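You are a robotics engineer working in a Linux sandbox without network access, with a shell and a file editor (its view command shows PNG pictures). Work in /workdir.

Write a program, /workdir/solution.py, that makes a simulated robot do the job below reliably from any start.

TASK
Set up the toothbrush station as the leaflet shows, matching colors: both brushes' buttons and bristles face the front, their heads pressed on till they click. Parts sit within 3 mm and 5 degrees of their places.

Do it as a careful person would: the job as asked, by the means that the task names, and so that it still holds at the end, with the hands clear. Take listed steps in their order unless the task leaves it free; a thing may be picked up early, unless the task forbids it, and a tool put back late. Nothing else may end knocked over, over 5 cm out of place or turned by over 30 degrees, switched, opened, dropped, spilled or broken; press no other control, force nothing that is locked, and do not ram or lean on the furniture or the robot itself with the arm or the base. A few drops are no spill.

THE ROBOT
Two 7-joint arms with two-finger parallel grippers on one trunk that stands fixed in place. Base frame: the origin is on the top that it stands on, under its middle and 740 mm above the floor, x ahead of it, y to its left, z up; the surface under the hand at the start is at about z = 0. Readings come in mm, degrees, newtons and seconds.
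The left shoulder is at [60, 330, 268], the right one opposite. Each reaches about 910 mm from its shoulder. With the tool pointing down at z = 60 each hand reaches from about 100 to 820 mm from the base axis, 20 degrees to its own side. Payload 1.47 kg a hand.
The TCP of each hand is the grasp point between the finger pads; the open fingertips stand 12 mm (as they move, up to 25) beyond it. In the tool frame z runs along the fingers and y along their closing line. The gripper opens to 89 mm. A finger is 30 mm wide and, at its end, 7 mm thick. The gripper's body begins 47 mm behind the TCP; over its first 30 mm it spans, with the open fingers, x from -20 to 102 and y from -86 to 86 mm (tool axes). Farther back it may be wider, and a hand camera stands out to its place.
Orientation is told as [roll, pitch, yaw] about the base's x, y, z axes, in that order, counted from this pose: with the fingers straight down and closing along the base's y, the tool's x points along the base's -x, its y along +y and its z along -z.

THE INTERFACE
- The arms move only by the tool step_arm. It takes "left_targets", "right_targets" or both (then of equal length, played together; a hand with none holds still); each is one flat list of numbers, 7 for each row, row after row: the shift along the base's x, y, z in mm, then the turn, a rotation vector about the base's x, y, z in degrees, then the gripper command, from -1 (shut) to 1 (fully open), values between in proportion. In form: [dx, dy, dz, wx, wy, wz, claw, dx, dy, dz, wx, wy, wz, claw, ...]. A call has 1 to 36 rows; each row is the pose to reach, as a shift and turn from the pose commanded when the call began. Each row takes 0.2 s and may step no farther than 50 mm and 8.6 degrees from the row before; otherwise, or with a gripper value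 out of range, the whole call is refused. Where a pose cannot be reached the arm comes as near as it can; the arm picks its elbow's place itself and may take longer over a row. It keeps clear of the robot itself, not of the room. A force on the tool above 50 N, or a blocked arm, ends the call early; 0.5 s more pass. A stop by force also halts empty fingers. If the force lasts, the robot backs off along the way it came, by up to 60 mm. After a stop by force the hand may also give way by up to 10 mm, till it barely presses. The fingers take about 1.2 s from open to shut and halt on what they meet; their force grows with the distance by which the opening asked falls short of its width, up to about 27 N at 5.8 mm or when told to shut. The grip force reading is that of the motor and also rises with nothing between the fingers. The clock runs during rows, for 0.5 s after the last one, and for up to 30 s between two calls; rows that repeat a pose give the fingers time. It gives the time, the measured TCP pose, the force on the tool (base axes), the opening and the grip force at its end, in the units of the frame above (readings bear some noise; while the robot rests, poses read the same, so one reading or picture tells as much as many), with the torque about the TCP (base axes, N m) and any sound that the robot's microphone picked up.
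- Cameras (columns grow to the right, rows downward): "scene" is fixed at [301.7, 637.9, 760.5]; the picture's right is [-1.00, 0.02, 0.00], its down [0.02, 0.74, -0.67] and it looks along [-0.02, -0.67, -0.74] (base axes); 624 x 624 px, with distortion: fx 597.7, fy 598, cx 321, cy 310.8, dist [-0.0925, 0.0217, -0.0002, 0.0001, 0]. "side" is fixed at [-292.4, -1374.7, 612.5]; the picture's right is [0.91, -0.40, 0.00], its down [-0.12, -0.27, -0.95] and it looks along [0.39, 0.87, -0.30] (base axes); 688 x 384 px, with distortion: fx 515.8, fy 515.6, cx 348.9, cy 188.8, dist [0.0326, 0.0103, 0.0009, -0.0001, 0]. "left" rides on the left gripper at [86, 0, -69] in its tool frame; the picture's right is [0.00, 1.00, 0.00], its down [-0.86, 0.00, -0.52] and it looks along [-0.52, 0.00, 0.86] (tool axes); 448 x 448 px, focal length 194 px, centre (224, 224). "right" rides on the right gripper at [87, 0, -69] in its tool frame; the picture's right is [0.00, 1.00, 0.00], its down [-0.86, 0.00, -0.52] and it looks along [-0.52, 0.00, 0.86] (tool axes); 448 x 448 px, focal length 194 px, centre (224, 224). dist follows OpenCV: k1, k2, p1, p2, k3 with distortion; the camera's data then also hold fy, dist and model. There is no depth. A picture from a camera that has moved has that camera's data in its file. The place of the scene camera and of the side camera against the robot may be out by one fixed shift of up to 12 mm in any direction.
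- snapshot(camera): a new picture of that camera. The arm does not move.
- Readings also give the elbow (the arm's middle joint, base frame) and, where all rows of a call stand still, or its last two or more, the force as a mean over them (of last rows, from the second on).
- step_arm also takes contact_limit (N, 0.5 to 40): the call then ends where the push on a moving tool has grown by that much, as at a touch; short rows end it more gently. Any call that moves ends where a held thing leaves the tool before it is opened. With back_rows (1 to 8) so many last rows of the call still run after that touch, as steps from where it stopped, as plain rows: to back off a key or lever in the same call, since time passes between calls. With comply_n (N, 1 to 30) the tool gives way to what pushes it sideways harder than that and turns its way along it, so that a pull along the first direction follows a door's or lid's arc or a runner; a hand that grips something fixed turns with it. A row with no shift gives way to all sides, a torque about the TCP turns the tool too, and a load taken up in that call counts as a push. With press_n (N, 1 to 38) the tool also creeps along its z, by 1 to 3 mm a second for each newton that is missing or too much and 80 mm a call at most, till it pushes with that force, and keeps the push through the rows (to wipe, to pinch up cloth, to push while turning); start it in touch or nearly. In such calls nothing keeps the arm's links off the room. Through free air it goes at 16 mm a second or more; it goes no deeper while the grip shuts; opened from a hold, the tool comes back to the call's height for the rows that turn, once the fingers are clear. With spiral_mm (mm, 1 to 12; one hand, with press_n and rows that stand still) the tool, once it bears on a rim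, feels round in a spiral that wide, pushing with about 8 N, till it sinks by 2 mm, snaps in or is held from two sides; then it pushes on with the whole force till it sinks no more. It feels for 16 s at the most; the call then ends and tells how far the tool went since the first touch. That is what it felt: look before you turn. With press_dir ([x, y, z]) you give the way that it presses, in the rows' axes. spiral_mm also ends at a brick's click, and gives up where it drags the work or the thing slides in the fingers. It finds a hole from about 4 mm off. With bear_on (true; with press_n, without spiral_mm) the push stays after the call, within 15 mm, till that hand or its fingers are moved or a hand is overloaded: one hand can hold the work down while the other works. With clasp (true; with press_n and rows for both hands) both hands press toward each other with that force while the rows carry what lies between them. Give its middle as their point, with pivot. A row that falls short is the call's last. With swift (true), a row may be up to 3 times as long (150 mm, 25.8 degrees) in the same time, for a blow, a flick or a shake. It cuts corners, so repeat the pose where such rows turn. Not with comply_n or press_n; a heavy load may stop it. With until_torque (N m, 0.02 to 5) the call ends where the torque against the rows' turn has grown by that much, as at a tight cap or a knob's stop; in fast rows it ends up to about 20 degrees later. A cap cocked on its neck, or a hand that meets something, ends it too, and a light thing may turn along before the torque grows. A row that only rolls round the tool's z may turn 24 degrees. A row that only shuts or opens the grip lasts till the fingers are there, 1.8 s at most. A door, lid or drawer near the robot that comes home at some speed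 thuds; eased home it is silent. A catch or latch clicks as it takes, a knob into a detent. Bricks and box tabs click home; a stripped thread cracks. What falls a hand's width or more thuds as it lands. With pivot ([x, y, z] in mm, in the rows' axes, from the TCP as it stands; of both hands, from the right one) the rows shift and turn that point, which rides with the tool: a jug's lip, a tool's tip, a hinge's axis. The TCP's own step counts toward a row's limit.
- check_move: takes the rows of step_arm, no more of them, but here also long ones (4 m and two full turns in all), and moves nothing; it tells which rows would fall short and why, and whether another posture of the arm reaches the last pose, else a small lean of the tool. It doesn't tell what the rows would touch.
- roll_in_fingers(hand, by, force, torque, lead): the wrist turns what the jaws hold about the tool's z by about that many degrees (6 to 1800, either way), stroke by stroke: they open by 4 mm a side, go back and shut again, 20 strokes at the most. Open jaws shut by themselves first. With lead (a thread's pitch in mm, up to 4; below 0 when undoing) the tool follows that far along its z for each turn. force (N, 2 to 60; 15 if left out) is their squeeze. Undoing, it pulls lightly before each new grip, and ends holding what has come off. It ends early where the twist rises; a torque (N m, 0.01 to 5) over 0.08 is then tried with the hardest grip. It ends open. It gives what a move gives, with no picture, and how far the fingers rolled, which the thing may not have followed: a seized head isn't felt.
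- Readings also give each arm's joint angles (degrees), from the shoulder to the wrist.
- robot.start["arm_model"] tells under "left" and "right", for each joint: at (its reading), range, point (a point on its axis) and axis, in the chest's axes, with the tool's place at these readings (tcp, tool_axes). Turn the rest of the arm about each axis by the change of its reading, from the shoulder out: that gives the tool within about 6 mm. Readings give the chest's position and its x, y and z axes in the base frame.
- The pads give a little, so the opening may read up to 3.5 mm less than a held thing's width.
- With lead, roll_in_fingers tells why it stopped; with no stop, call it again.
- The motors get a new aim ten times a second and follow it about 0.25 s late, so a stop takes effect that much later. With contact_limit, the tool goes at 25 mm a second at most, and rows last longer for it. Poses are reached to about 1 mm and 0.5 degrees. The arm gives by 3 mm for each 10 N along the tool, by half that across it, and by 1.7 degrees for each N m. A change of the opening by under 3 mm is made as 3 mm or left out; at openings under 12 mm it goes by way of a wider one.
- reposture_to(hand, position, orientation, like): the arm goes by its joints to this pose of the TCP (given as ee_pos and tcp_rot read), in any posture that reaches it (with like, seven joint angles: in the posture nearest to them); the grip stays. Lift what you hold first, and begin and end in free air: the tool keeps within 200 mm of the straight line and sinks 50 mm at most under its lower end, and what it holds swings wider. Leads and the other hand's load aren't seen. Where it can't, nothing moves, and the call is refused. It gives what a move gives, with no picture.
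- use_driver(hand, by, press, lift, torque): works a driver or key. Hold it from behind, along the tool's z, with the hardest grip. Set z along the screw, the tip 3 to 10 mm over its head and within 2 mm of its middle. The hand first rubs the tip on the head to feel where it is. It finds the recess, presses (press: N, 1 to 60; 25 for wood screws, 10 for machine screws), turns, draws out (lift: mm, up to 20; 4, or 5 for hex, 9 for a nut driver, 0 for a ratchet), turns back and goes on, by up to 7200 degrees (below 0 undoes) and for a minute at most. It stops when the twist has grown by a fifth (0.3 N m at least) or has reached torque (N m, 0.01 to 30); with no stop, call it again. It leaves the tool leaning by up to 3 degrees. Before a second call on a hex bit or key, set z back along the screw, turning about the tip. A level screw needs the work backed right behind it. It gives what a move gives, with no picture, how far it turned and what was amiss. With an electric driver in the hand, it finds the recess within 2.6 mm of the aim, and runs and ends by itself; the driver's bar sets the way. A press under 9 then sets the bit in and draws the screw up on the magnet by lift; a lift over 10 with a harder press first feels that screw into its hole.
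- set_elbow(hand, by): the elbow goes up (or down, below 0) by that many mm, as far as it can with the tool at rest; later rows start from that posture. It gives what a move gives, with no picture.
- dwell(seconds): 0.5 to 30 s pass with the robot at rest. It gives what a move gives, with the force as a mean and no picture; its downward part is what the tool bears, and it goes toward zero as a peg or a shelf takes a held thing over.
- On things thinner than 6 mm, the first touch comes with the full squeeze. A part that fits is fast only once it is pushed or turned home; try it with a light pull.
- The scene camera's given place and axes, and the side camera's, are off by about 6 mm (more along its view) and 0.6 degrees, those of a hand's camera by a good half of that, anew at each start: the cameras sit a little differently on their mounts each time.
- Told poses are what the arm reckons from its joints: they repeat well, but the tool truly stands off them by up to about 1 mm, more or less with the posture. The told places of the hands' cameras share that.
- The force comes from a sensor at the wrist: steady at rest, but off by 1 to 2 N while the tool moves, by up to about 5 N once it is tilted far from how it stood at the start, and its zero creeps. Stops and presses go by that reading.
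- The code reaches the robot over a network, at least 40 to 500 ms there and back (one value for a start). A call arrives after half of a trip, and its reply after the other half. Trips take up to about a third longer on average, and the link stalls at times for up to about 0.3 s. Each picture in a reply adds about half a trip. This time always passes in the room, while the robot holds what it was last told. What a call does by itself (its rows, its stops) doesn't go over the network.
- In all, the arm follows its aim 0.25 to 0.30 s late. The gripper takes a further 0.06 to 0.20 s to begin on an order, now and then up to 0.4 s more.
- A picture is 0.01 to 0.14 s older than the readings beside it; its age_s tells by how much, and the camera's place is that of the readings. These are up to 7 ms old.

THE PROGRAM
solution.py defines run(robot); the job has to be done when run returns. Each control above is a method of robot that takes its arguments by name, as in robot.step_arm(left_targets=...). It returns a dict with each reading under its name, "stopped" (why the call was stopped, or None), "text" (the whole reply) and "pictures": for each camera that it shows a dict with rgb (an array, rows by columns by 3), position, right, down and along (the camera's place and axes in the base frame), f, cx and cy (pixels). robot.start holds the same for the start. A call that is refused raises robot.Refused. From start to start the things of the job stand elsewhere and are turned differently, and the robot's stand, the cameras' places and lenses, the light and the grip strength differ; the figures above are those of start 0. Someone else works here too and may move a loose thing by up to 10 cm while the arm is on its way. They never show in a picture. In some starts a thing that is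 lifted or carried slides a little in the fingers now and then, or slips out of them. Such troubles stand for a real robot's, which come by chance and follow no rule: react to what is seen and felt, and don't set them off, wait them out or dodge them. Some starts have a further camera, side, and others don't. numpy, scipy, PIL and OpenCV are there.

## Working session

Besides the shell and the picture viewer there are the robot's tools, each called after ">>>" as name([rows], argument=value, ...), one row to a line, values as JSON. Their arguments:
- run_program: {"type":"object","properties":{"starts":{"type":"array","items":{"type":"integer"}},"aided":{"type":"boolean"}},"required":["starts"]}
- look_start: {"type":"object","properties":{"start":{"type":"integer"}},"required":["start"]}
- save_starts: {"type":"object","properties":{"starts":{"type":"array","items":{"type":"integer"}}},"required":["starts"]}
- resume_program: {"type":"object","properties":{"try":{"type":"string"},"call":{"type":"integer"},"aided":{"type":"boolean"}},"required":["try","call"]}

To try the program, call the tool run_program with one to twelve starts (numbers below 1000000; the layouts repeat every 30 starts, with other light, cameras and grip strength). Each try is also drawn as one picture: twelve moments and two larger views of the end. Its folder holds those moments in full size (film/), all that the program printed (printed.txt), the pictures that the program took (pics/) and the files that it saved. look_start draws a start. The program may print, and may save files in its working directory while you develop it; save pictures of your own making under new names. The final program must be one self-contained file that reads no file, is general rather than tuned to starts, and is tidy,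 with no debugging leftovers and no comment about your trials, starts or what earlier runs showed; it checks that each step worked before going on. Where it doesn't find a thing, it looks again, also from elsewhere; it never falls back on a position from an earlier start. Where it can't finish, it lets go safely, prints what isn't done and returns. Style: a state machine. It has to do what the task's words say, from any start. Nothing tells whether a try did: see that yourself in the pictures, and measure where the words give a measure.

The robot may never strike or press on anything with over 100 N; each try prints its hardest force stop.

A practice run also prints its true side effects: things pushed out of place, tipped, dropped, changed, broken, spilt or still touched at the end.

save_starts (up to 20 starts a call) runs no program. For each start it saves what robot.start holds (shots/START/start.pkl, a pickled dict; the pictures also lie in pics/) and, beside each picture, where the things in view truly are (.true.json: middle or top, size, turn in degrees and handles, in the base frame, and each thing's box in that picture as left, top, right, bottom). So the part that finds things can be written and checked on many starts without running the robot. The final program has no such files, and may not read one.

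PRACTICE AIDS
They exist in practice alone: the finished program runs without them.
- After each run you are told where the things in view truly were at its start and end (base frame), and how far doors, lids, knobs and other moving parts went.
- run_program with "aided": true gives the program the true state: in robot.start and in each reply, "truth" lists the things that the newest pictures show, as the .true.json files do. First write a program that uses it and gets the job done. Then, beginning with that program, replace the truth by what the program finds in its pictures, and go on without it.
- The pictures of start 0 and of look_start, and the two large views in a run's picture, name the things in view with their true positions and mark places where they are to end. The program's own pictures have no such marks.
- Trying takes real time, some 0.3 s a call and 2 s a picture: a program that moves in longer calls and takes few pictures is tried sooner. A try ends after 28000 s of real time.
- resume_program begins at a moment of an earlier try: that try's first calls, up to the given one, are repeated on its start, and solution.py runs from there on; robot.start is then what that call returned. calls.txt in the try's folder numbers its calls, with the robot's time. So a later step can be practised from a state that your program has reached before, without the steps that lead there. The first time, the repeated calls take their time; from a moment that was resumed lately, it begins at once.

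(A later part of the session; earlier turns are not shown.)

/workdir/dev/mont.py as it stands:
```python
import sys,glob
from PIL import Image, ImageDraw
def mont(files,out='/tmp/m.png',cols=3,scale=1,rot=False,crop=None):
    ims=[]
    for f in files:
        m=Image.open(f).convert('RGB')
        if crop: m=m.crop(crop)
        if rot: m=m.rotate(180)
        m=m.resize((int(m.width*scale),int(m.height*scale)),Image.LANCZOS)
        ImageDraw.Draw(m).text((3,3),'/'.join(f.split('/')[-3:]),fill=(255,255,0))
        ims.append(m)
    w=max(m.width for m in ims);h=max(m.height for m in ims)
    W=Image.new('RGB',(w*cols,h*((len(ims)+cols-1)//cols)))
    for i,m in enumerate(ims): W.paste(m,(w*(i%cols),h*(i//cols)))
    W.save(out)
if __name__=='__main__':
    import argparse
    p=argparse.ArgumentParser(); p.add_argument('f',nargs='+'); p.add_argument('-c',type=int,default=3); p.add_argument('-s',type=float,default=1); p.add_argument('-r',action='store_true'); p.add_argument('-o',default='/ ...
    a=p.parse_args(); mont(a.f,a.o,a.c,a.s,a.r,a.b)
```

View /tmp/m.png

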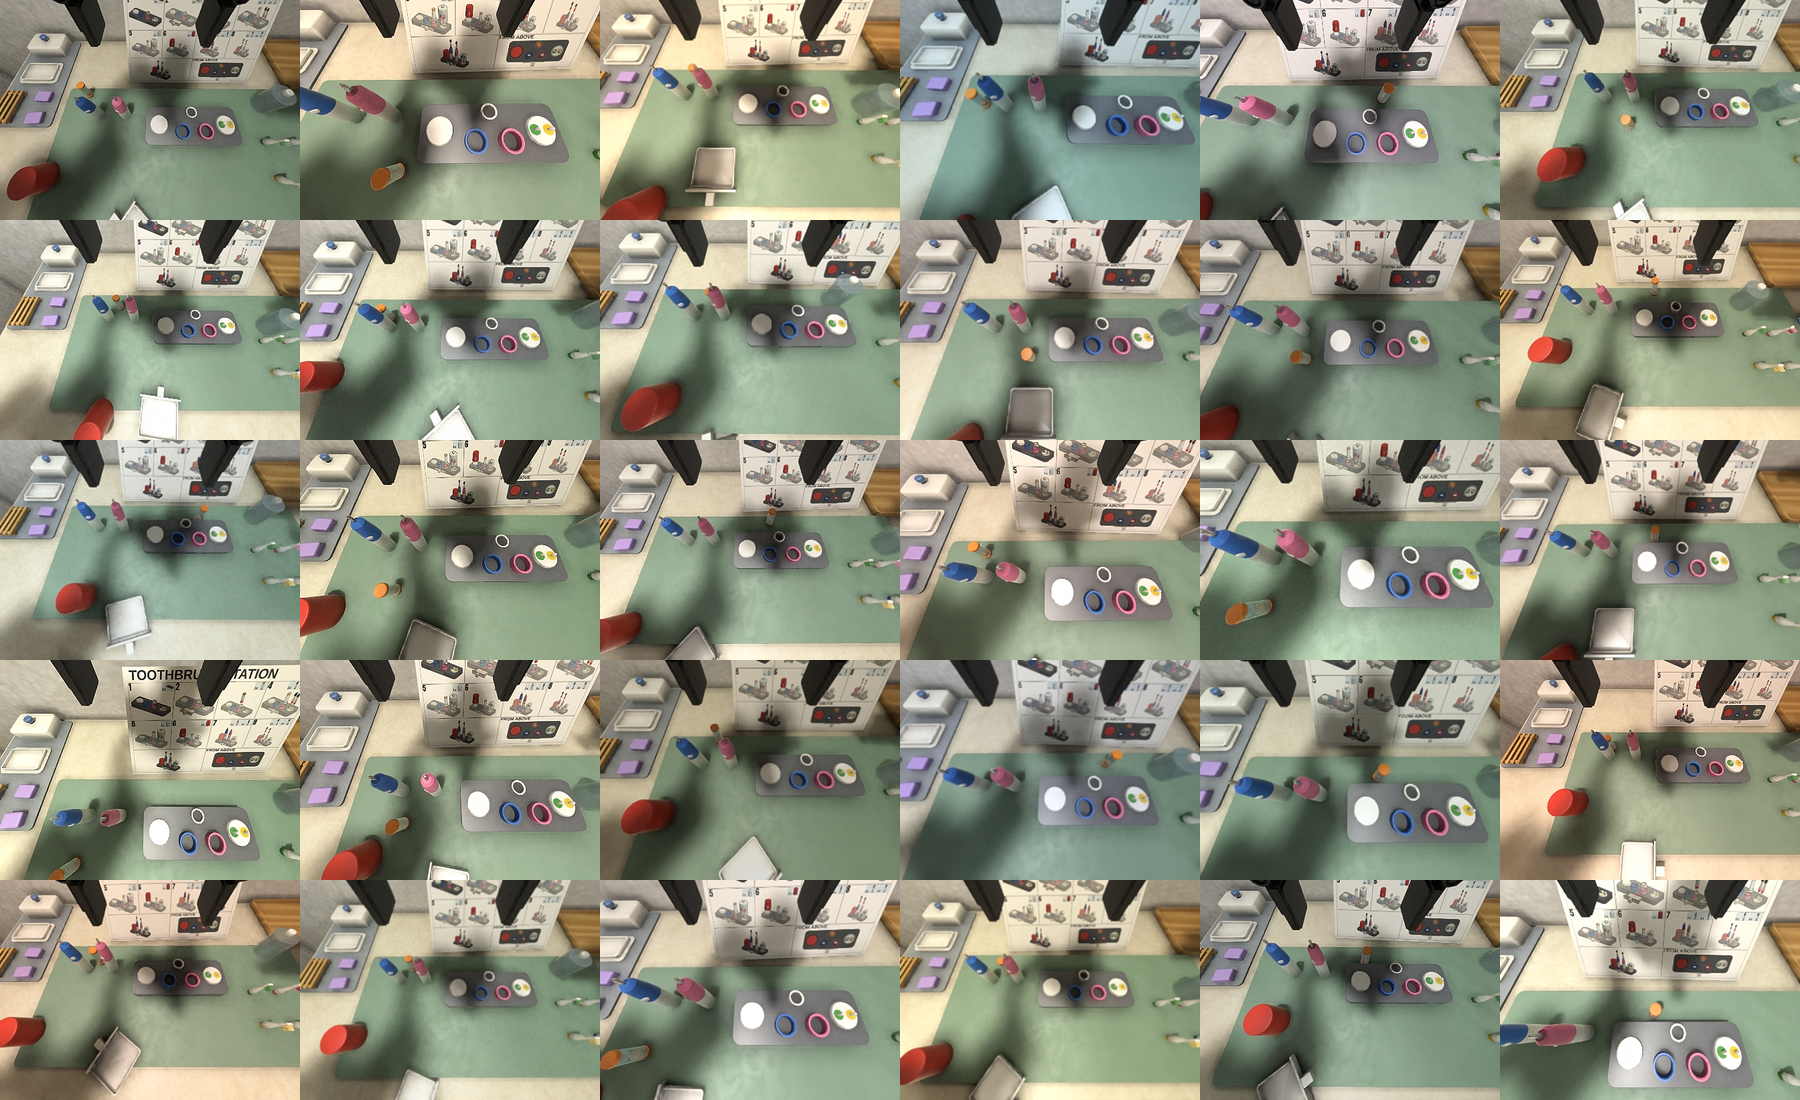

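>>> run_program(starts=[0])

```text
start 0: the program ran to its end; ended at 41 s after 33 calls; force stops 0; side effects: none; picture: runs/005_start0/film.png
truly, at the start (base frame, mm): blue toothbrush handle middle [378.0, 240.0, 91.0], turned -70.0 degrees; pink toothbrush handle middle [378.0, 160.0, 91.0], turned -115.0 degrees; green brush head middle [306.0, -230.0, 48.0], turned -90.0 degrees; yellow brush head middle [226.0, -230.0, 48.0], turned -90.0 degrees; brush head cover middle [414.0, -267.0, 64.0], turned 28.0 degrees; upturned gargle cup middle [231.0, 343.0, 48.0], turned 135.0 degrees; sand timer middle [444.0, 287.0, 48.0], turned 100.0 degrees; drip drawer middle [138.0, 132.0, 17.0], turned 140.0 degrees; blue brush head middle [226.0, -299.0, 49.0], turned -110.0 degrees; pink brush head middle [306.0, -301.0, 49.0], turned -65.0 degrees; toothbrush station base middle [348.0, -30.0, 34.0], turned -90.0 degrees; toothbrush station leaflet middle [590.0, -49.0, 133.0], turned -90.0 degrees; toothbrush board middle [308.0, -30.0, 11.0], turned -90.0 degrees
truly, at the end (base frame, mm): blue toothbrush handle middle [378.0, 240.0, 91.0], turned -70.0 degrees; pink toothbrush handle middle [378.0, 160.0, 91.0], turned -115.0 degrees; green brush head middle [306.0, -230.0, 48.0], turned -90.0 degrees; yellow brush head middle [226.0, -230.0, 48.0], turned -90.0 degrees; brush head cover middle [414.0, -267.0, 64.0], turned 28.0 degrees; upturned gargle cup middle [231.0, 343.0, 48.0], turned 135.0 degrees; sand timer middle [444.0, 287.0, 48.0], turned 100.0 degrees; drip drawer middle [138.0, 132.0, 17.0], turned 140.0 degrees; blue brush head middle [226.0, -299.0, 49.0], turned -110.0 degrees; pink brush head middle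 [306.0, -301.0, 49.0], turned -65.0 degrees; toothbrush station leaflet middle [590.0, -49.0, 133.0], turned -90.0 degrees; toothbrush station base middle [348.0, -30.0, 34.0], turned -90.0 degrees; toothbrush board middle [308.0, -30.0, 11.0], turned -90.0 degrees; lavender guest soap middle [367.0, 430.0, 19.0], turned -86.0 degrees; lavender guest soap middle [433.0, 430.0, 19.0], turned -93.0 degrees
] F [-0.1, -0.1, 0.1] gap 88.8 J [46.7, -19.1, -11.2, 119.1, -3.8, 79.6, -143.3] t 7.1 []
left want [381.  120.5 330. ] got [380.4, 120.1, 329.4] [0.1, -0.1, -0.1] F [-0.1, -0.2, 0.1] gap 88.8 J [46.7, -19.1, -11.2, 119.1, -3.8, 79.6, -143.3] t 8.2 []
left want [381. 121. 330.] got [380.4, 121.1, 329.4] [0.0, -0.1, -0.1] F [-0.1, 0.0, 0.2] gap 88.8 J [46.6, -19.2, -11.2, 119.2, -3.8, 79.6, -143.4] t 9.2 []
left want [381.  121.  330.5] got [380.5, 121.0, 330.4] [0.1, -0.1, -0.1] F [0.0, -0.1, 0.1] gap 88.8 J [46.6, -19.2, -11.2, 119.1, -3.8, 79.8, -143.4] t 10.3 []
left want [381. 121. 331.] got [380.5, 121.0, 330.3] [0.1, -0.1, -0.1] F [0.0, -0.1, -0.1] gap 88.8 J [46.6, -19.2, -11.2, 119.1, -3.8, 79.8, -143.4] t 11.4 []
left want [380. 121. 331.] got [380.5, 121.0, 330.3] [0.1, -0.1, -0.1] F [-0.1, -0.2, -0.1] gap 88.8 J [46.6, -19.2, -11.2, 119.1, -3.8, 79.8, -143.4] t 12.5 []
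left want [380. 120. 331.] got [380.0, 120.1, 330.6] [0.1, -0.1, -0.1] F [0.1, 0.0, -0.2] gap 88.8 J [46.7, -19.1, -11.1, 119.0, -3.8, 79.8, -143.3] t 13.6 []
left want [400. 120. 330.] got [399.9, 119.3, 330.0] [0.1, -0.1, -0.1] F [0.0, 0.0, -0.2] gap 88.8 J [46.2, -15.8, -12.4, 116.1, -3.5, 79.3, -145.1] t 14.7 []
right want [ 400. -200.  330.] got [400.4, -200.3, 329.6] [-0.3, 0.1, -19.9] F [0.1, 0.5, -0.1] gap 88.8 J [58.5, -26.2, -29.6, 121.6, -12.9, 82.1, -126.7] t 16.2 []
right want [ 400. -200.  330.] got [400.0, -199.9, 329.5] [-0.2, -0.1, -90.1] F [0.2, -0.1, 0.0] gap 88.8 J [43.7, -23.5, -18.3, 121.9, -7.3, 80.9, -61.9] t 18.9 []
right want [400.  -94.6 365.6] got [399.5, -94.3, 365.3] [-0.7, 69.8, -90.6] F [-0.2, -0.1, -0.1] gap 88.8 J [66.6, -42.6, -48.5, 143.1, 46.9, 48.7, -97.3] t 21.6 []
left want [400. 120. 330.] got [399.7, 119.3, 329.6] [0.1, -0.1, -0.1] F [-0.1, -0.1, -0.1] gap 0.0 J [46.2, -15.9, -12.3, 116.2, -3.5, 79.3, -145.1] t 25.6 []
left want [400. 120. 330.] got [399.6, 119.7, 329.5] [-0.1, -0.1, 90.2] F [-0.4, 0.2, 0.0] gap 0.0 J [34.6, -15.5, -2.4, 116.3, -0.7, 79.2, -57.4] t 29.9 []
left want [400. 120. 330.] got [399.6, 120.1, 329.6] [-0.1, -0.1, 90.2] F [-0.1, 0.1, -0.1] gap 30.9 J [34.6, -15.5, -2.4, 116.3, -0.8, 79.2, -57.4] t 33.0 []
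left want [400. 120. 330.] got [399.6, 120.1, 329.6] [-0.1, -0.1, 90.2] F [0.0, 0.0, -0.1] gap 61.9 J [34.6, -15.5, -2.4, 116.3, -0.8, 79.2, -57.4] t 36.4 []
left want [400. 120. 330.] got [399.6, 120.1, 329.5] [-0.1, -0.1, 90.2] F [0.1, 0.1, -0.2] gap 88.8 J [34.6, -15.5, -2.4, 116.3, -0.8, 79.2, -57.4] t 40.0 []
```

```bash
cd /workdir; head -40 runs/005_start0/printed.txt | cut -c1-600; ls runs/005_start0; F=($(ls runs/005_start0/pics/*right.png | grep -v 000_)); python3 dev/mont.py -s 1.3 ${F[@]:0:6}
```

```text
{'stopped': None, 'text': "right hand would fall short: row 1, 2 (row 1: the arm would meet the robot's body; short by 119.0 mm and 0.0 degrees; another posture of the arm reaches the last pose)", 'right hand would fall short': "row 1, 2 (row 1: the arm would meet the robot's body; short by 119.0 mm and 0.0 degrees; another posture of the arm reaches the last pose)", 'pictures': {}}
{'stopped': None, 'text': 'every row is in reach', 'every row is in reach': '', 'pictures': {}}
left want [380. 120. 330.] got [379.4, 119.3, 329.3] [0.0, -0.1, -0.1] F [0.1, 0.0, 0.0] gap 88.8 J [46.7, -19.2, -11.1, 119.3, -3.7, 79.5, -143.2] t 1.6 []
time_s: 1.6
left_ee_pos: [379.4, 119.3, 329.3]
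left_tcp_rot: [0.0, -0.1, -0.1]
left_contact_force: [0.1, 0.0, 0.0]
left_wrist_torque: [0.01, 0.01, 0.0]
left_finger_gap: 88.8
left_finger_force: 0.0
left_joint angles: [46.7, -19.2, -11.1, 119.3, -3.7, 79.5, -143.2]
left_elbow: [34.9, 371.9, 562.0]
right_ee_pos: [327.6, -215.0, 356.0]
right_tcp_rot: [0.0, 0.0, 0.0]
right_contact_force: [-0.1, -0.1, -0.1]
right_wrist_torque: [0.02, -0.01, 0.0]
right_finger_gap: 88.8
right_finger_force: 0.1
right_joint angles: [61.3, -41.1, -24.5, 127.1, -15.8, 91.4, -138.0]
right_elbow: [3.9, -478.2, 520.1]
left joints allow a turn about the tool's z of: [30.0, -360.0]
chest position: [-0.1, 0.1, 268.1]
chest axes: [[1.0, 0.0, 0.0], [0.0, 1.0, 0.0], [0.0, 0.0, 1.0]]
dict_keys(['stopped', 'text', 'time_s', 'left_ee_pos', 'left_tcp_rot', 'left_contact_force', 'left_wrist_torque', 'left_finger_gap', 'left_finger_force', 'left_joint angles', 'left_elbow', 'right_ee_pos', 'right_tcp_rot', 'right_contact_force', 'right_wrist_torque', 'right_finger_gap', 'right_finger_force', 'right_joint angles', 'right_elbow', "left joints allow a turn about the tool's z of", 'chest position', 'chest axes', 'pictures'])
left want [380. 120. 330.] got [379.4, 119.2, 329.4] [0.1, -0.1, -0.1] F [-0.1, 0.0, 0.2] gap 88.8 J [46.7, -19.1, -11.0, 119.2, -3.8, 79.6, -143.1] t 2.8 []
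left want [380. 120. 330.] got [379.4, 119.2, 329.5] [0.1, -0.1, -0.1] F [-0.1, -0.1, 0.2] gap 88.8 J [46.7, -19.2, -11.0, 119.2, -3.8, 79.6, -143.1] t 3.9 []
left want [380. 120. 330.] got [379.4, 119.2, 329.5] [0.1, -0.1, -0.1] F [0.0, -0.1, 0.2] gap 88.8 J [46.7, -19.2, -11.0, 119.2, -3.8, 79.6, -143.1] t 4.9 []
left want [380.5 120.  330. ] got [380.5, 120.1, 329.4] [0.0, -0.1, -0.1] F [-0.1, -0.2, 0.0] gap 88.8 J [46.6, -19.1, -11.2, 119.1, -3.8, 79.6, -143.3] t 6.0 []
left want [381. 120. 330.] got [380.4, 120.1, 329.4] [0.1, -0.1, -0.1] F [-0.1, -0.1, 0.1] gap 88.8 J [46.7, -19.1, -11.2, 119.1, -3.8, 79.6, -143.3] t 7.1 []
left want [381.  120.5 330. ] got [380.4, 120.1, 329.4] [0.1, -0.1, -0.1] F [-0.1, -0.2, 0.1] gap 88.8 J [46.7, -19.1, -11.2, 119.1, -3.8, 79.6, -143.3] t 8.2 []
left want [381. 121. 330.] got [380.4, 121.1, 329.4] [0.0, -0.1, -0.1] F [-0.1, 0.0, 0.2] gap 88.8 J [46.6, -19.2, -11.2, 119.2, -3.8, 79.6, -143.4] t 9.2 []
left want [381.  121.  330.5] got [380.5, 121.0, 330.4] [0.1, -0.1, -0.1] F [0.0, -0.1, 0.1] gap 88.8 J [46.6, -19.2, -11.2, 119.1, -3.8, 79.8, -143.4] t 10.3 []
left want [381. 121. 331.] got [380.5, 121.0, 330.3] [0.1, -0.1, -0.1] F [0.0, -0.1, -0.1] gap 88.8 J [46.6, -19.2, -11.2, 119.1, -3.8, 79.8, -143.4] t 11.4 []
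left want [380. 121. 331.] got [380.5, 121.0, 330.3] [0.1, -0.1, -0.1] F [-0.1, -0.2, -0.1] gap 88.8 J [46.6, -19.2, -11.2, 119.1, -3.8, 79.8, -143.4] t 12.5 []
left want [380. 120. 331.] got [380.0, 120.1, 330.6] [0.1, -0.1, -0.1] F [0.1, 0.0, -0.2] gap 88.8 J [46.7, -19.1, -11.1, 119.0, -3.8, 79.8, -143.3] t 13.6 []
left want [400. 120. 330.] got [399.9, 119.3, 330.0] [0.1, -0.1, -0.1] F [0.0, 0.0, -0.2] gap 88.8 J [46.2, -15.8, -12.4, 116.1, -3.5, 79.3, -145.1] t 14.7 []
right want [ 400. -200.  330.] got [400.4, -200.3, 329.6] [-0.3, 0.1, -19.9] F [0.1, 0.5, -0.1] gap 88.8 J [58.5, -26.2, -29.6, 121.6, -12.9, 82.1, -126.7] t 16.2 []
right want [ 400. -200.  330.] got [400.0, -199.9, 329.5] [-0.2, -0.1, -90.1] F [0.2, -0.1, 0.0] gap 88.8 J [43.7, -23.5, -18.3, 121.9, -7.3, 80.9, -61.9] t 18.9 []
right want [400.  -94.6 365.6] got [399.5, -94.3, 365.3] [-0.7, 69.8, -90.6] F [-0.2, -0.1, -0.1] gap 88.8 J [66.6, -42.6, -48.5, 143.1, 46.9, 48.7, -97.3] t 21.6 []
left want [400. 120. 330.] got [399.7, 119.3, 329.6] [0.1, -0.1, -0.1] F [-0.1, -0.1, -0.1] gap 0.0 J [46.2, -15.9, -12.3, 116.2, -3.5, 79.3, -145.1] t 25.6 []
calls.txt
data.pkl
film
film.png
pics
printed.txt
solution.py
```

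View /tmp/m.png

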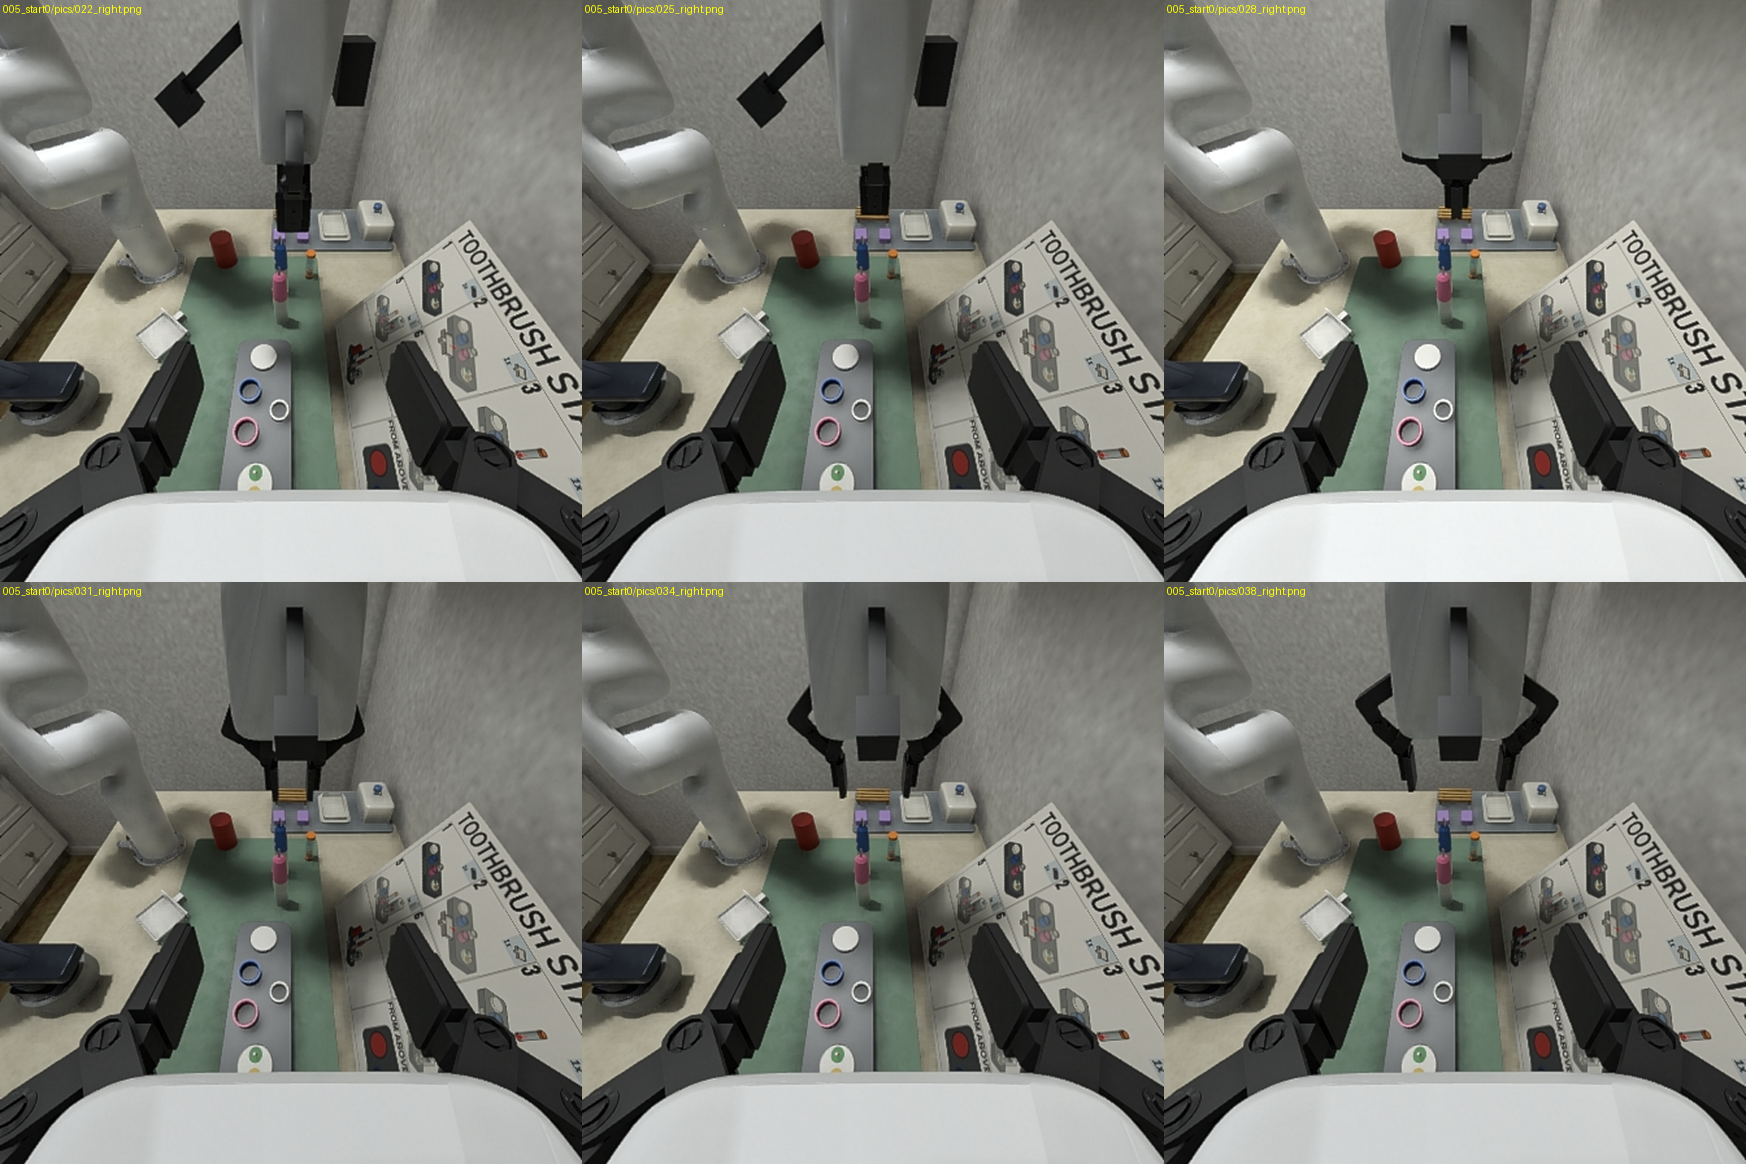

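```bash
cd /workdir; cat > dev/rect.py <<'E'
import numpy as np, cv2
def project(p,P):
    Rc=np.array([p['right'],p['down'],p['along']],float); q=(P-np.array(p['position']))@Rc.T
    return np.stack([p['cx']+p['f']*q[...,0]/q[...,2],p['cy']+p['f']*q[...,1]/q[...,2]],-1)
def rect(p,o,ex,ey,xr,yr,s=4,grid=10,off=-0.5):
    xs=np.arange(xr[0],xr[1],1/s); ys=np.arange(yr[1],yr[0],-1/s)
    P=np.array(o)+xs[None,:,None]*np.array(ex)+ys[:,None,None]*np.array(ey)
    uv=(project(p,P)+off).astype(np.float32)
    im=cv2.remap(np.ascontiguousarray(p['rgb'][...,::-1]),uv[...,0],uv[...,1],cv2.INTER_CUBIC)
    ov=im.copy()
    for x in np.arange(np.ceil(xr[0]/grid)*grid,xr[1],grid):
        c=int((x-xr[0])*s); cv2.line(ov,(c,0),(c,im.shape[0]),(0,255,255),1)
    for y in np.arange(np.ceil(yr[0]/grid)*grid,yr[1],grid):
        c=int((yr[1]-y)*s); cv2.line(ov,(0,c),(im.shape[1],c),(0,255,255),1)
    im=cv2.addWeighted(im,.75,ov,.25,0)
    for x in np.arange(np.ceil(xr[0]/grid/2)*grid*2,xr[1],grid*2): cv2.putText(im,str(int(x)),(int((x-xr[0])*s),12),0,.4,(0,0,255))
    for y in np.arange(np.ceil(yr[0]/grid/2)*grid*2,yr[1],grid*2): cv2.putText(im,str(int(y)),(0,int((yr[1]-y)*s)),0,.4,(0,0,255))
    return im
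E
python3 - <<'E'
import sys; sys.path.insert(0,'dev')
from rect import *; import pickle
d=[x for x in pickle.load(open('runs/005_start0/data.pkl','rb')) if x[0]=='right']
ims=[rect(x[2],x[3]['left_ee_pos'],[1,0,0],[0,0,1],(-110,100),(-30,200),s=2.8) for x in d]
cv2.imwrite('/tmp/m.png',np.vstack([np.hstack(ims[:3]),np.hstack(ims[3:])]))
E
```

```text
(no output)
```

View /tmp/m.png

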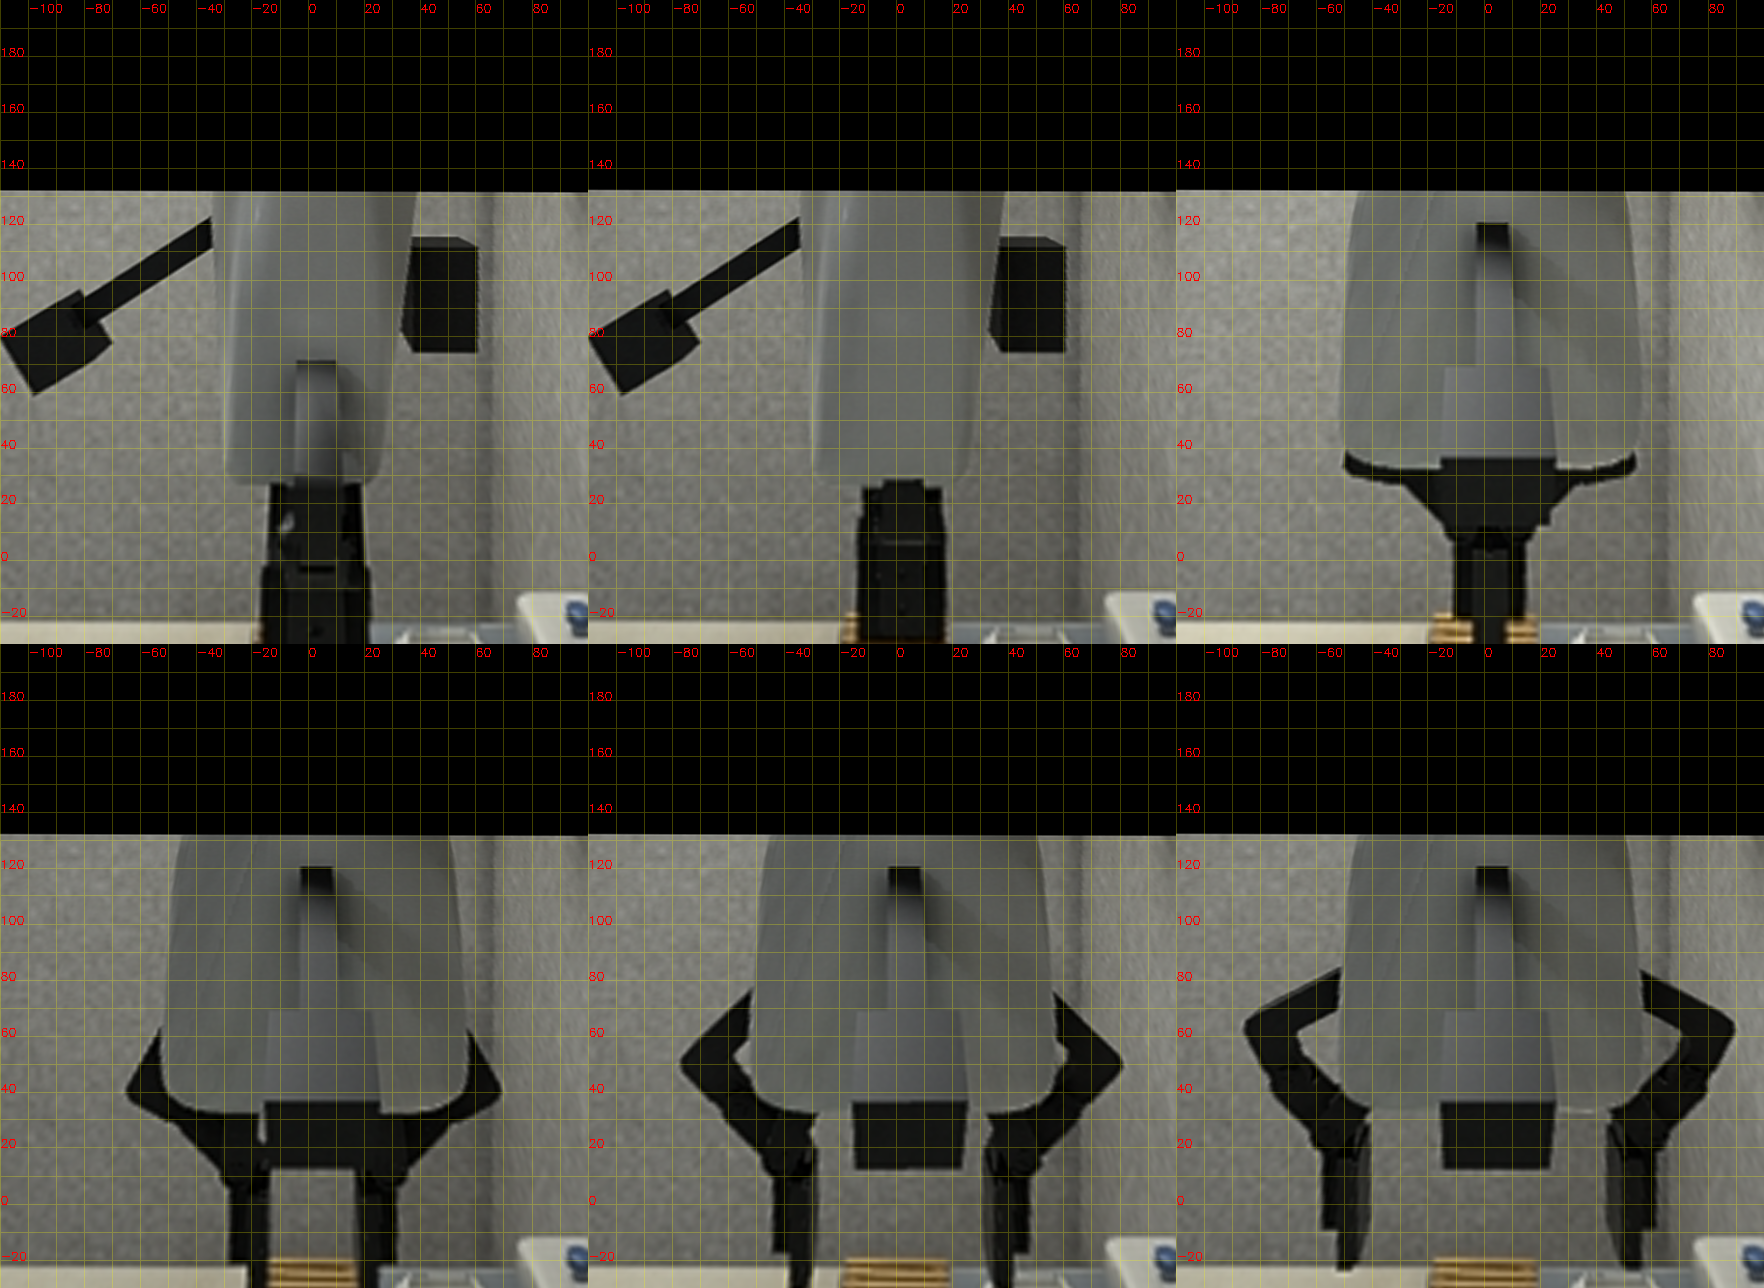

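```bash
cd /workdir
cat > dev/base.py <<'E'
import numpy as np, cv2, time, pickle
from scipy.spatial.transform import Rotation as Rot
R0=np.diag([-1.,1.,-1.])
def rpy(r,p,y): return Rot.from_euler('xyz',[r,p,y],degrees=True).as_matrix()@R0
KEYS=None
class Arms:
    def __init__(s,robot,verbose=True):
        s.r=robot; s.last=robot.start; s.cmd={}; s.claw={}; s.data=[]; s.v=verbose
        for h in('left','right'):
            s.cmd[h]=s.meas(h); s.claw[h]=1.0
    def meas(s,h):
        return np.array(s.last[h+'_ee_pos'],float), rpy(*s.last[h+'_tcp_rot'])
    def move(s,h,p=None,R=None,claw=None,step=40,rstep=8,hold=0,gap=None,**kw):
        p0,Ra=s.cmd[h]
        p=p0 if p is None else np.array(p,float); R=Ra if R is None else R
        if gap is not None: claw=gap/44.4-1
        if claw is not None: s.claw[h]=claw
        w=Rot.from_matrix(R@Ra.T).as_rotvec(degrees=True); d=p-p0
        n=max(1,int(np.ceil(max(np.linalg.norm(d)/step,np.linalg.norm(w)/rstep))))
        rows=[]
        for i in list(range(1,n+1))+[n]*hold:
            rows+=list(d*i/n)+list(w*i/n)+[s.claw[h]]
        s.last=s.r.step_arm(**{h+'_targets':[float(x) for x in rows]},**kw)
        s.cmd[h]=(p,R)
        extra={k:v for k,v in s.last.items() if not(k.startswith(('left','right','chest')) or k in('text','pictures','truth','time_s','stopped'))}
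        if s.last['stopped'] or np.linalg.norm(s.meas(h)[0]-p)>3 or 'press_n' in kw:
            print('STOP/SHORT',s.last['stopped']); s.cmd[h]=s.meas(h)
        if s.v: print(h[0],'want',np.round(p,1),'got',s.last[h+'_ee_pos'],s.last[h+'_tcp_rot'],'F',s.last[h+'_contact_force'],'T',s.last[h+'_wrist_torque'],'gap',s.last[h+'_finger_gap'],s.last[h+'_finger_force'],'t',s.last['time_s'],extra or '')
        return s.last
    def by(s,h,d,**kw): return s.move(h,s.cmd[h][0]+np.array(d,float),**kw)
    def cam_at(s,h,c,R,**kw):
        return s.move(h,np.array(c)-R@np.array([86,0,-69.]),R,**kw)
    def look(s,h,t,dist,R,tag='',**kw):
        s.cam_at(h,np.array(t)-dist*(R@np.array([-0.64,0,0.77]))*0-dist*(R@np.array([-0.36,0,0.933])),R,**kw); return s.shot(h,tag)
    def shot(s,h,tag=''):
        r=s.r.snapshot(camera=h); p=r['pictures'][h]
        s.data.append((h,tag,p,{k:v for k,v in s.last.items() if k not in('pictures','truth')},r.get('truth')))
        return r
    def save(s): pickle.dump(s.data,open('data.pkl','wb'))
E
cat > dev/e4.py <<'E'
def run(robot):
    a=Arms(robot,False)
    B=np.array([348,-30,40.])
    a.move('left',[300,330,380])
    for (r,p,y,d) in [(0,0,0,260),(0,0,0,190),(0,25,0,200),(0,-25,0,190),(0,0,30,200),(0,0,-45,200),(0,0,-90,210),(0,10,-135,230),(0,20,-180,230),(0,20,-135,230),(0,0,-60,260)]:
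        a.look('right',B,d,rpy(r,p,y),'base')
    a.look('right',B+[-40,0,0],165,rpy(0,-28,0),'slot')
    a.look('right',B+[0,-92,10],170,rpy(0,-25,0),'pegs')
    a.look('right',B+[0,-92,10],160,rpy(0,0,0),'pegs')
    a.move('right',[330,-200,220],rpy(0,0,0))
    a.look('right',[306,-265,60],175,rpy(0,0,0),'heads')
    a.look('right',[306,-265,60],175,rpy(0,-20,0),'heads')
    a.look('right',[306,-265,70],175,rpy(0,-25,-45),'heads')
    a.look('right',[306,-230,70],170,rpy(0,-30,-90),'heads')
    a.move('right',[330,-220,220],rpy(0,0,-45))
    a.look('right',[414,-267,100],180,rpy(0,0,0),'cover')
    a.look('right',[414,-267,80],190,rpy(0,-30,0),'cover')
    a.look('right',[414,-267,80],190,rpy(0,-20,-60),'cover')
    a.move('right',[330,-330,350],rpy(0,0,0))
    for (r,p,y,d) in [(0,0,0,260),(0,0,0,190),(0,25,0,200),(0,-25,0,190),(0,0,-30,200),(0,0,45,200),(0,0,90,260),(0,10,135,260),(0,20,180,260),(0,20,135,260),(0,0,60,280)]:
        a.look('left',B,d,rpy(r,p,y),'base')
    a.move('left',[380,150,260],rpy(0,0,0))
    a.look('left',[378,200,130],210,rpy(0,0,0),'handles')
    a.look('left',[378,160,150],170,rpy(0,-25,0),'handles')
    a.look('left',[378,160,130],190,rpy(0,-30,45),'handles')
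    a.move('left',[380,250,260],rpy(0,0,0))
    a.move('left',[380,330,260],rpy(0,0,0))
    a.look('left',[444,310,50],190,rpy(0,-15,-10),'timer')
    a.move('left',[380,330,260],rpy(0,0,0))
    a.look('left',[260,300,60],210,rpy(0,0,30),'cup')
    a.look('left',[231,343,60],200,rpy(0,-20,90),'cup')
    a.move('left',[230,180,200],rpy(0,0,60))
    for (r,p,y,d) in [(0,0,60,170),(0,0,120,170),(0,-20,160,170),(0,-25,220,170)]:
        a.look('left',[138,132,20],d,rpy(r,p,y),'drawer')
    a.save()
E
cat dev/base.py dev/e4.py > solution.py
```

```text
(no output)
```

>>> run_program(starts=[0])

```text
start 0: the program ran to its end; ended at 132 s after 93 calls; force stops 0; side effects: none; picture: runs/006_start0/film.png
truly, at the start (base frame, mm): blue toothbrush handle middle [378.0, 240.0, 91.0], turned -70.0 degrees; pink toothbrush handle middle [378.0, 160.0, 91.0], turned -115.0 degrees; green brush head middle [306.0, -230.0, 48.0], turned -90.0 degrees; yellow brush head middle [226.0, -230.0, 48.0], turned -90.0 degrees; brush head cover middle [414.0, -267.0, 64.0], turned 28.0 degrees; upturned gargle cup middle [231.0, 343.0, 48.0], turned 135.0 degrees; sand timer middle [444.0, 287.0, 48.0], turned 100.0 degrees; drip drawer middle [138.0, 132.0, 17.0], turned 140.0 degrees; blue brush head middle [226.0, -299.0, 49.0], turned -110.0 degrees; pink brush head middle [306.0, -301.0, 49.0], turned -65.0 degrees; toothbrush station base middle [348.0, -30.0, 34.0], turned -90.0 degrees; toothbrush station leaflet middle [590.0, -49.0, 133.0], turned -90.0 degrees; toothbrush board middle [308.0, -30.0, 11.0], turned -90.0 degrees
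truly, at the end (base frame, mm): blue toothbrush handle middle [378.0, 240.0, 91.0], turned -70.0 degrees; pink toothbrush handle middle [378.0, 160.0, 91.0], turned -115.0 degrees; green brush head middle [306.0, -230.0, 48.0], turned -90.0 degrees; yellow brush head middle [226.0, -230.0, 48.0], turned -90.0 degrees; brush head cover middle [414.0, -267.0, 64.0], turned 28.0 degrees; upturned gargle cup middle [231.0, 343.0, 48.0], turned 135.0 degrees; sand timer middle [444.0, 287.0, 48.0], turned 100.0 degrees; drip drawer middle [138.0, 132.0, 17.0], turned 140.0 degrees; blue brush head middle [226.0, -299.0, 49.0], turned -110.0 degrees; pink brush head middle [306.0, -301.0, 49.0], turned -65.0 degrees; toothbrush board middle [308.0, -30.0, 11.0], turned -90.0 degrees; toothbrush station base middle [348.0, -30.0, 34.0], turned -90.0 degrees; lavender guest soap middle [367.0, 430.0, 19.0], turned -86.0 degrees; blue guest towel middle [299.0, -552.0, 22.0], its own corners [[375.0, -650.0, 3.0], [279.0, -586.0, 3.0], [167.0, -589.0, 34.0], [352.0, -405.0, 13.0]], 30% lying open; lavender guest soap middle [433.0, 430.0, 19.0], turned -93.0 degrees
```

```bash
cd /workdir; cat runs/006_start0/printed.txt | head; python3 - <<'E'
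import pickle,cv2,numpy as np
d=pickle.load(open('runs/006_start0/data.pkl','rb'))
print([(i,x[0][0],x[1]) for i,x in enumerate(d)])
def crop(i,c=(224,175),h=80,s=3.3):
    im=d[i][2]['rgb'][c[1]-h:c[1]+h,c[0]-h:c[0]+h][::-1,::-1,::-1]
    im=cv2.resize(im,None,fx=s,fy=s,interpolation=cv2.INTER_CUBIC); cv2.putText(im,str(i),(5,15),0,.5,(0,255,255)); return im
ids=[11,12,17,19,33,35,37,40,41]
ims=[crop(i) for i in ids]
cv2.imwrite('/tmp/m.png',np.vstack([np.hstack(ims[i:i+3]) for i in (0,3,6)]))
E
```

```text
[(0, 'r', 'base'), (1, 'r', 'base'), (2, 'r', 'base'), (3, 'r', 'base'), (4, 'r', 'base'), (5, 'r', 'base'), (6, 'r', 'base'), (7, 'r', 'base'), (8, 'r', 'base'), (9, 'r', 'base'), (10, 'r', 'base'), (11, 'r', 'slot'), (12, 'r', 'pegs'), (13, 'r', 'pegs'), (14, 'r', 'heads'), (15, 'r', 'heads'), (16, 'r', 'heads'), (17, 'r', 'heads'), (18, 'r', 'cover'), (19, 'r', 'cover'), (20, 'r', 'cover'), (21, 'l', 'base'), (22, 'l', 'base'), (23, 'l', 'base'), (24, 'l', 'base'), (25, 'l', 'base'), (26, 'l', 'base'), (27, 'l', 'base'), (28, 'l', 'base'), (29, 'l', 'base'), (30, 'l', 'base'), (31, 'l', 'base'), (32, 'l', 'handles'), (33, 'l', 'handles'), (34, 'l', 'handles'), (35, 'l', 'timer'), (36, 'l', 'cup'), (37, 'l', 'cup'), (38, 'l', 'drawer'), (39, 'l', 'drawer'), (40, 'l', 'drawer'), (41, 'l', 'drawer')]
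```

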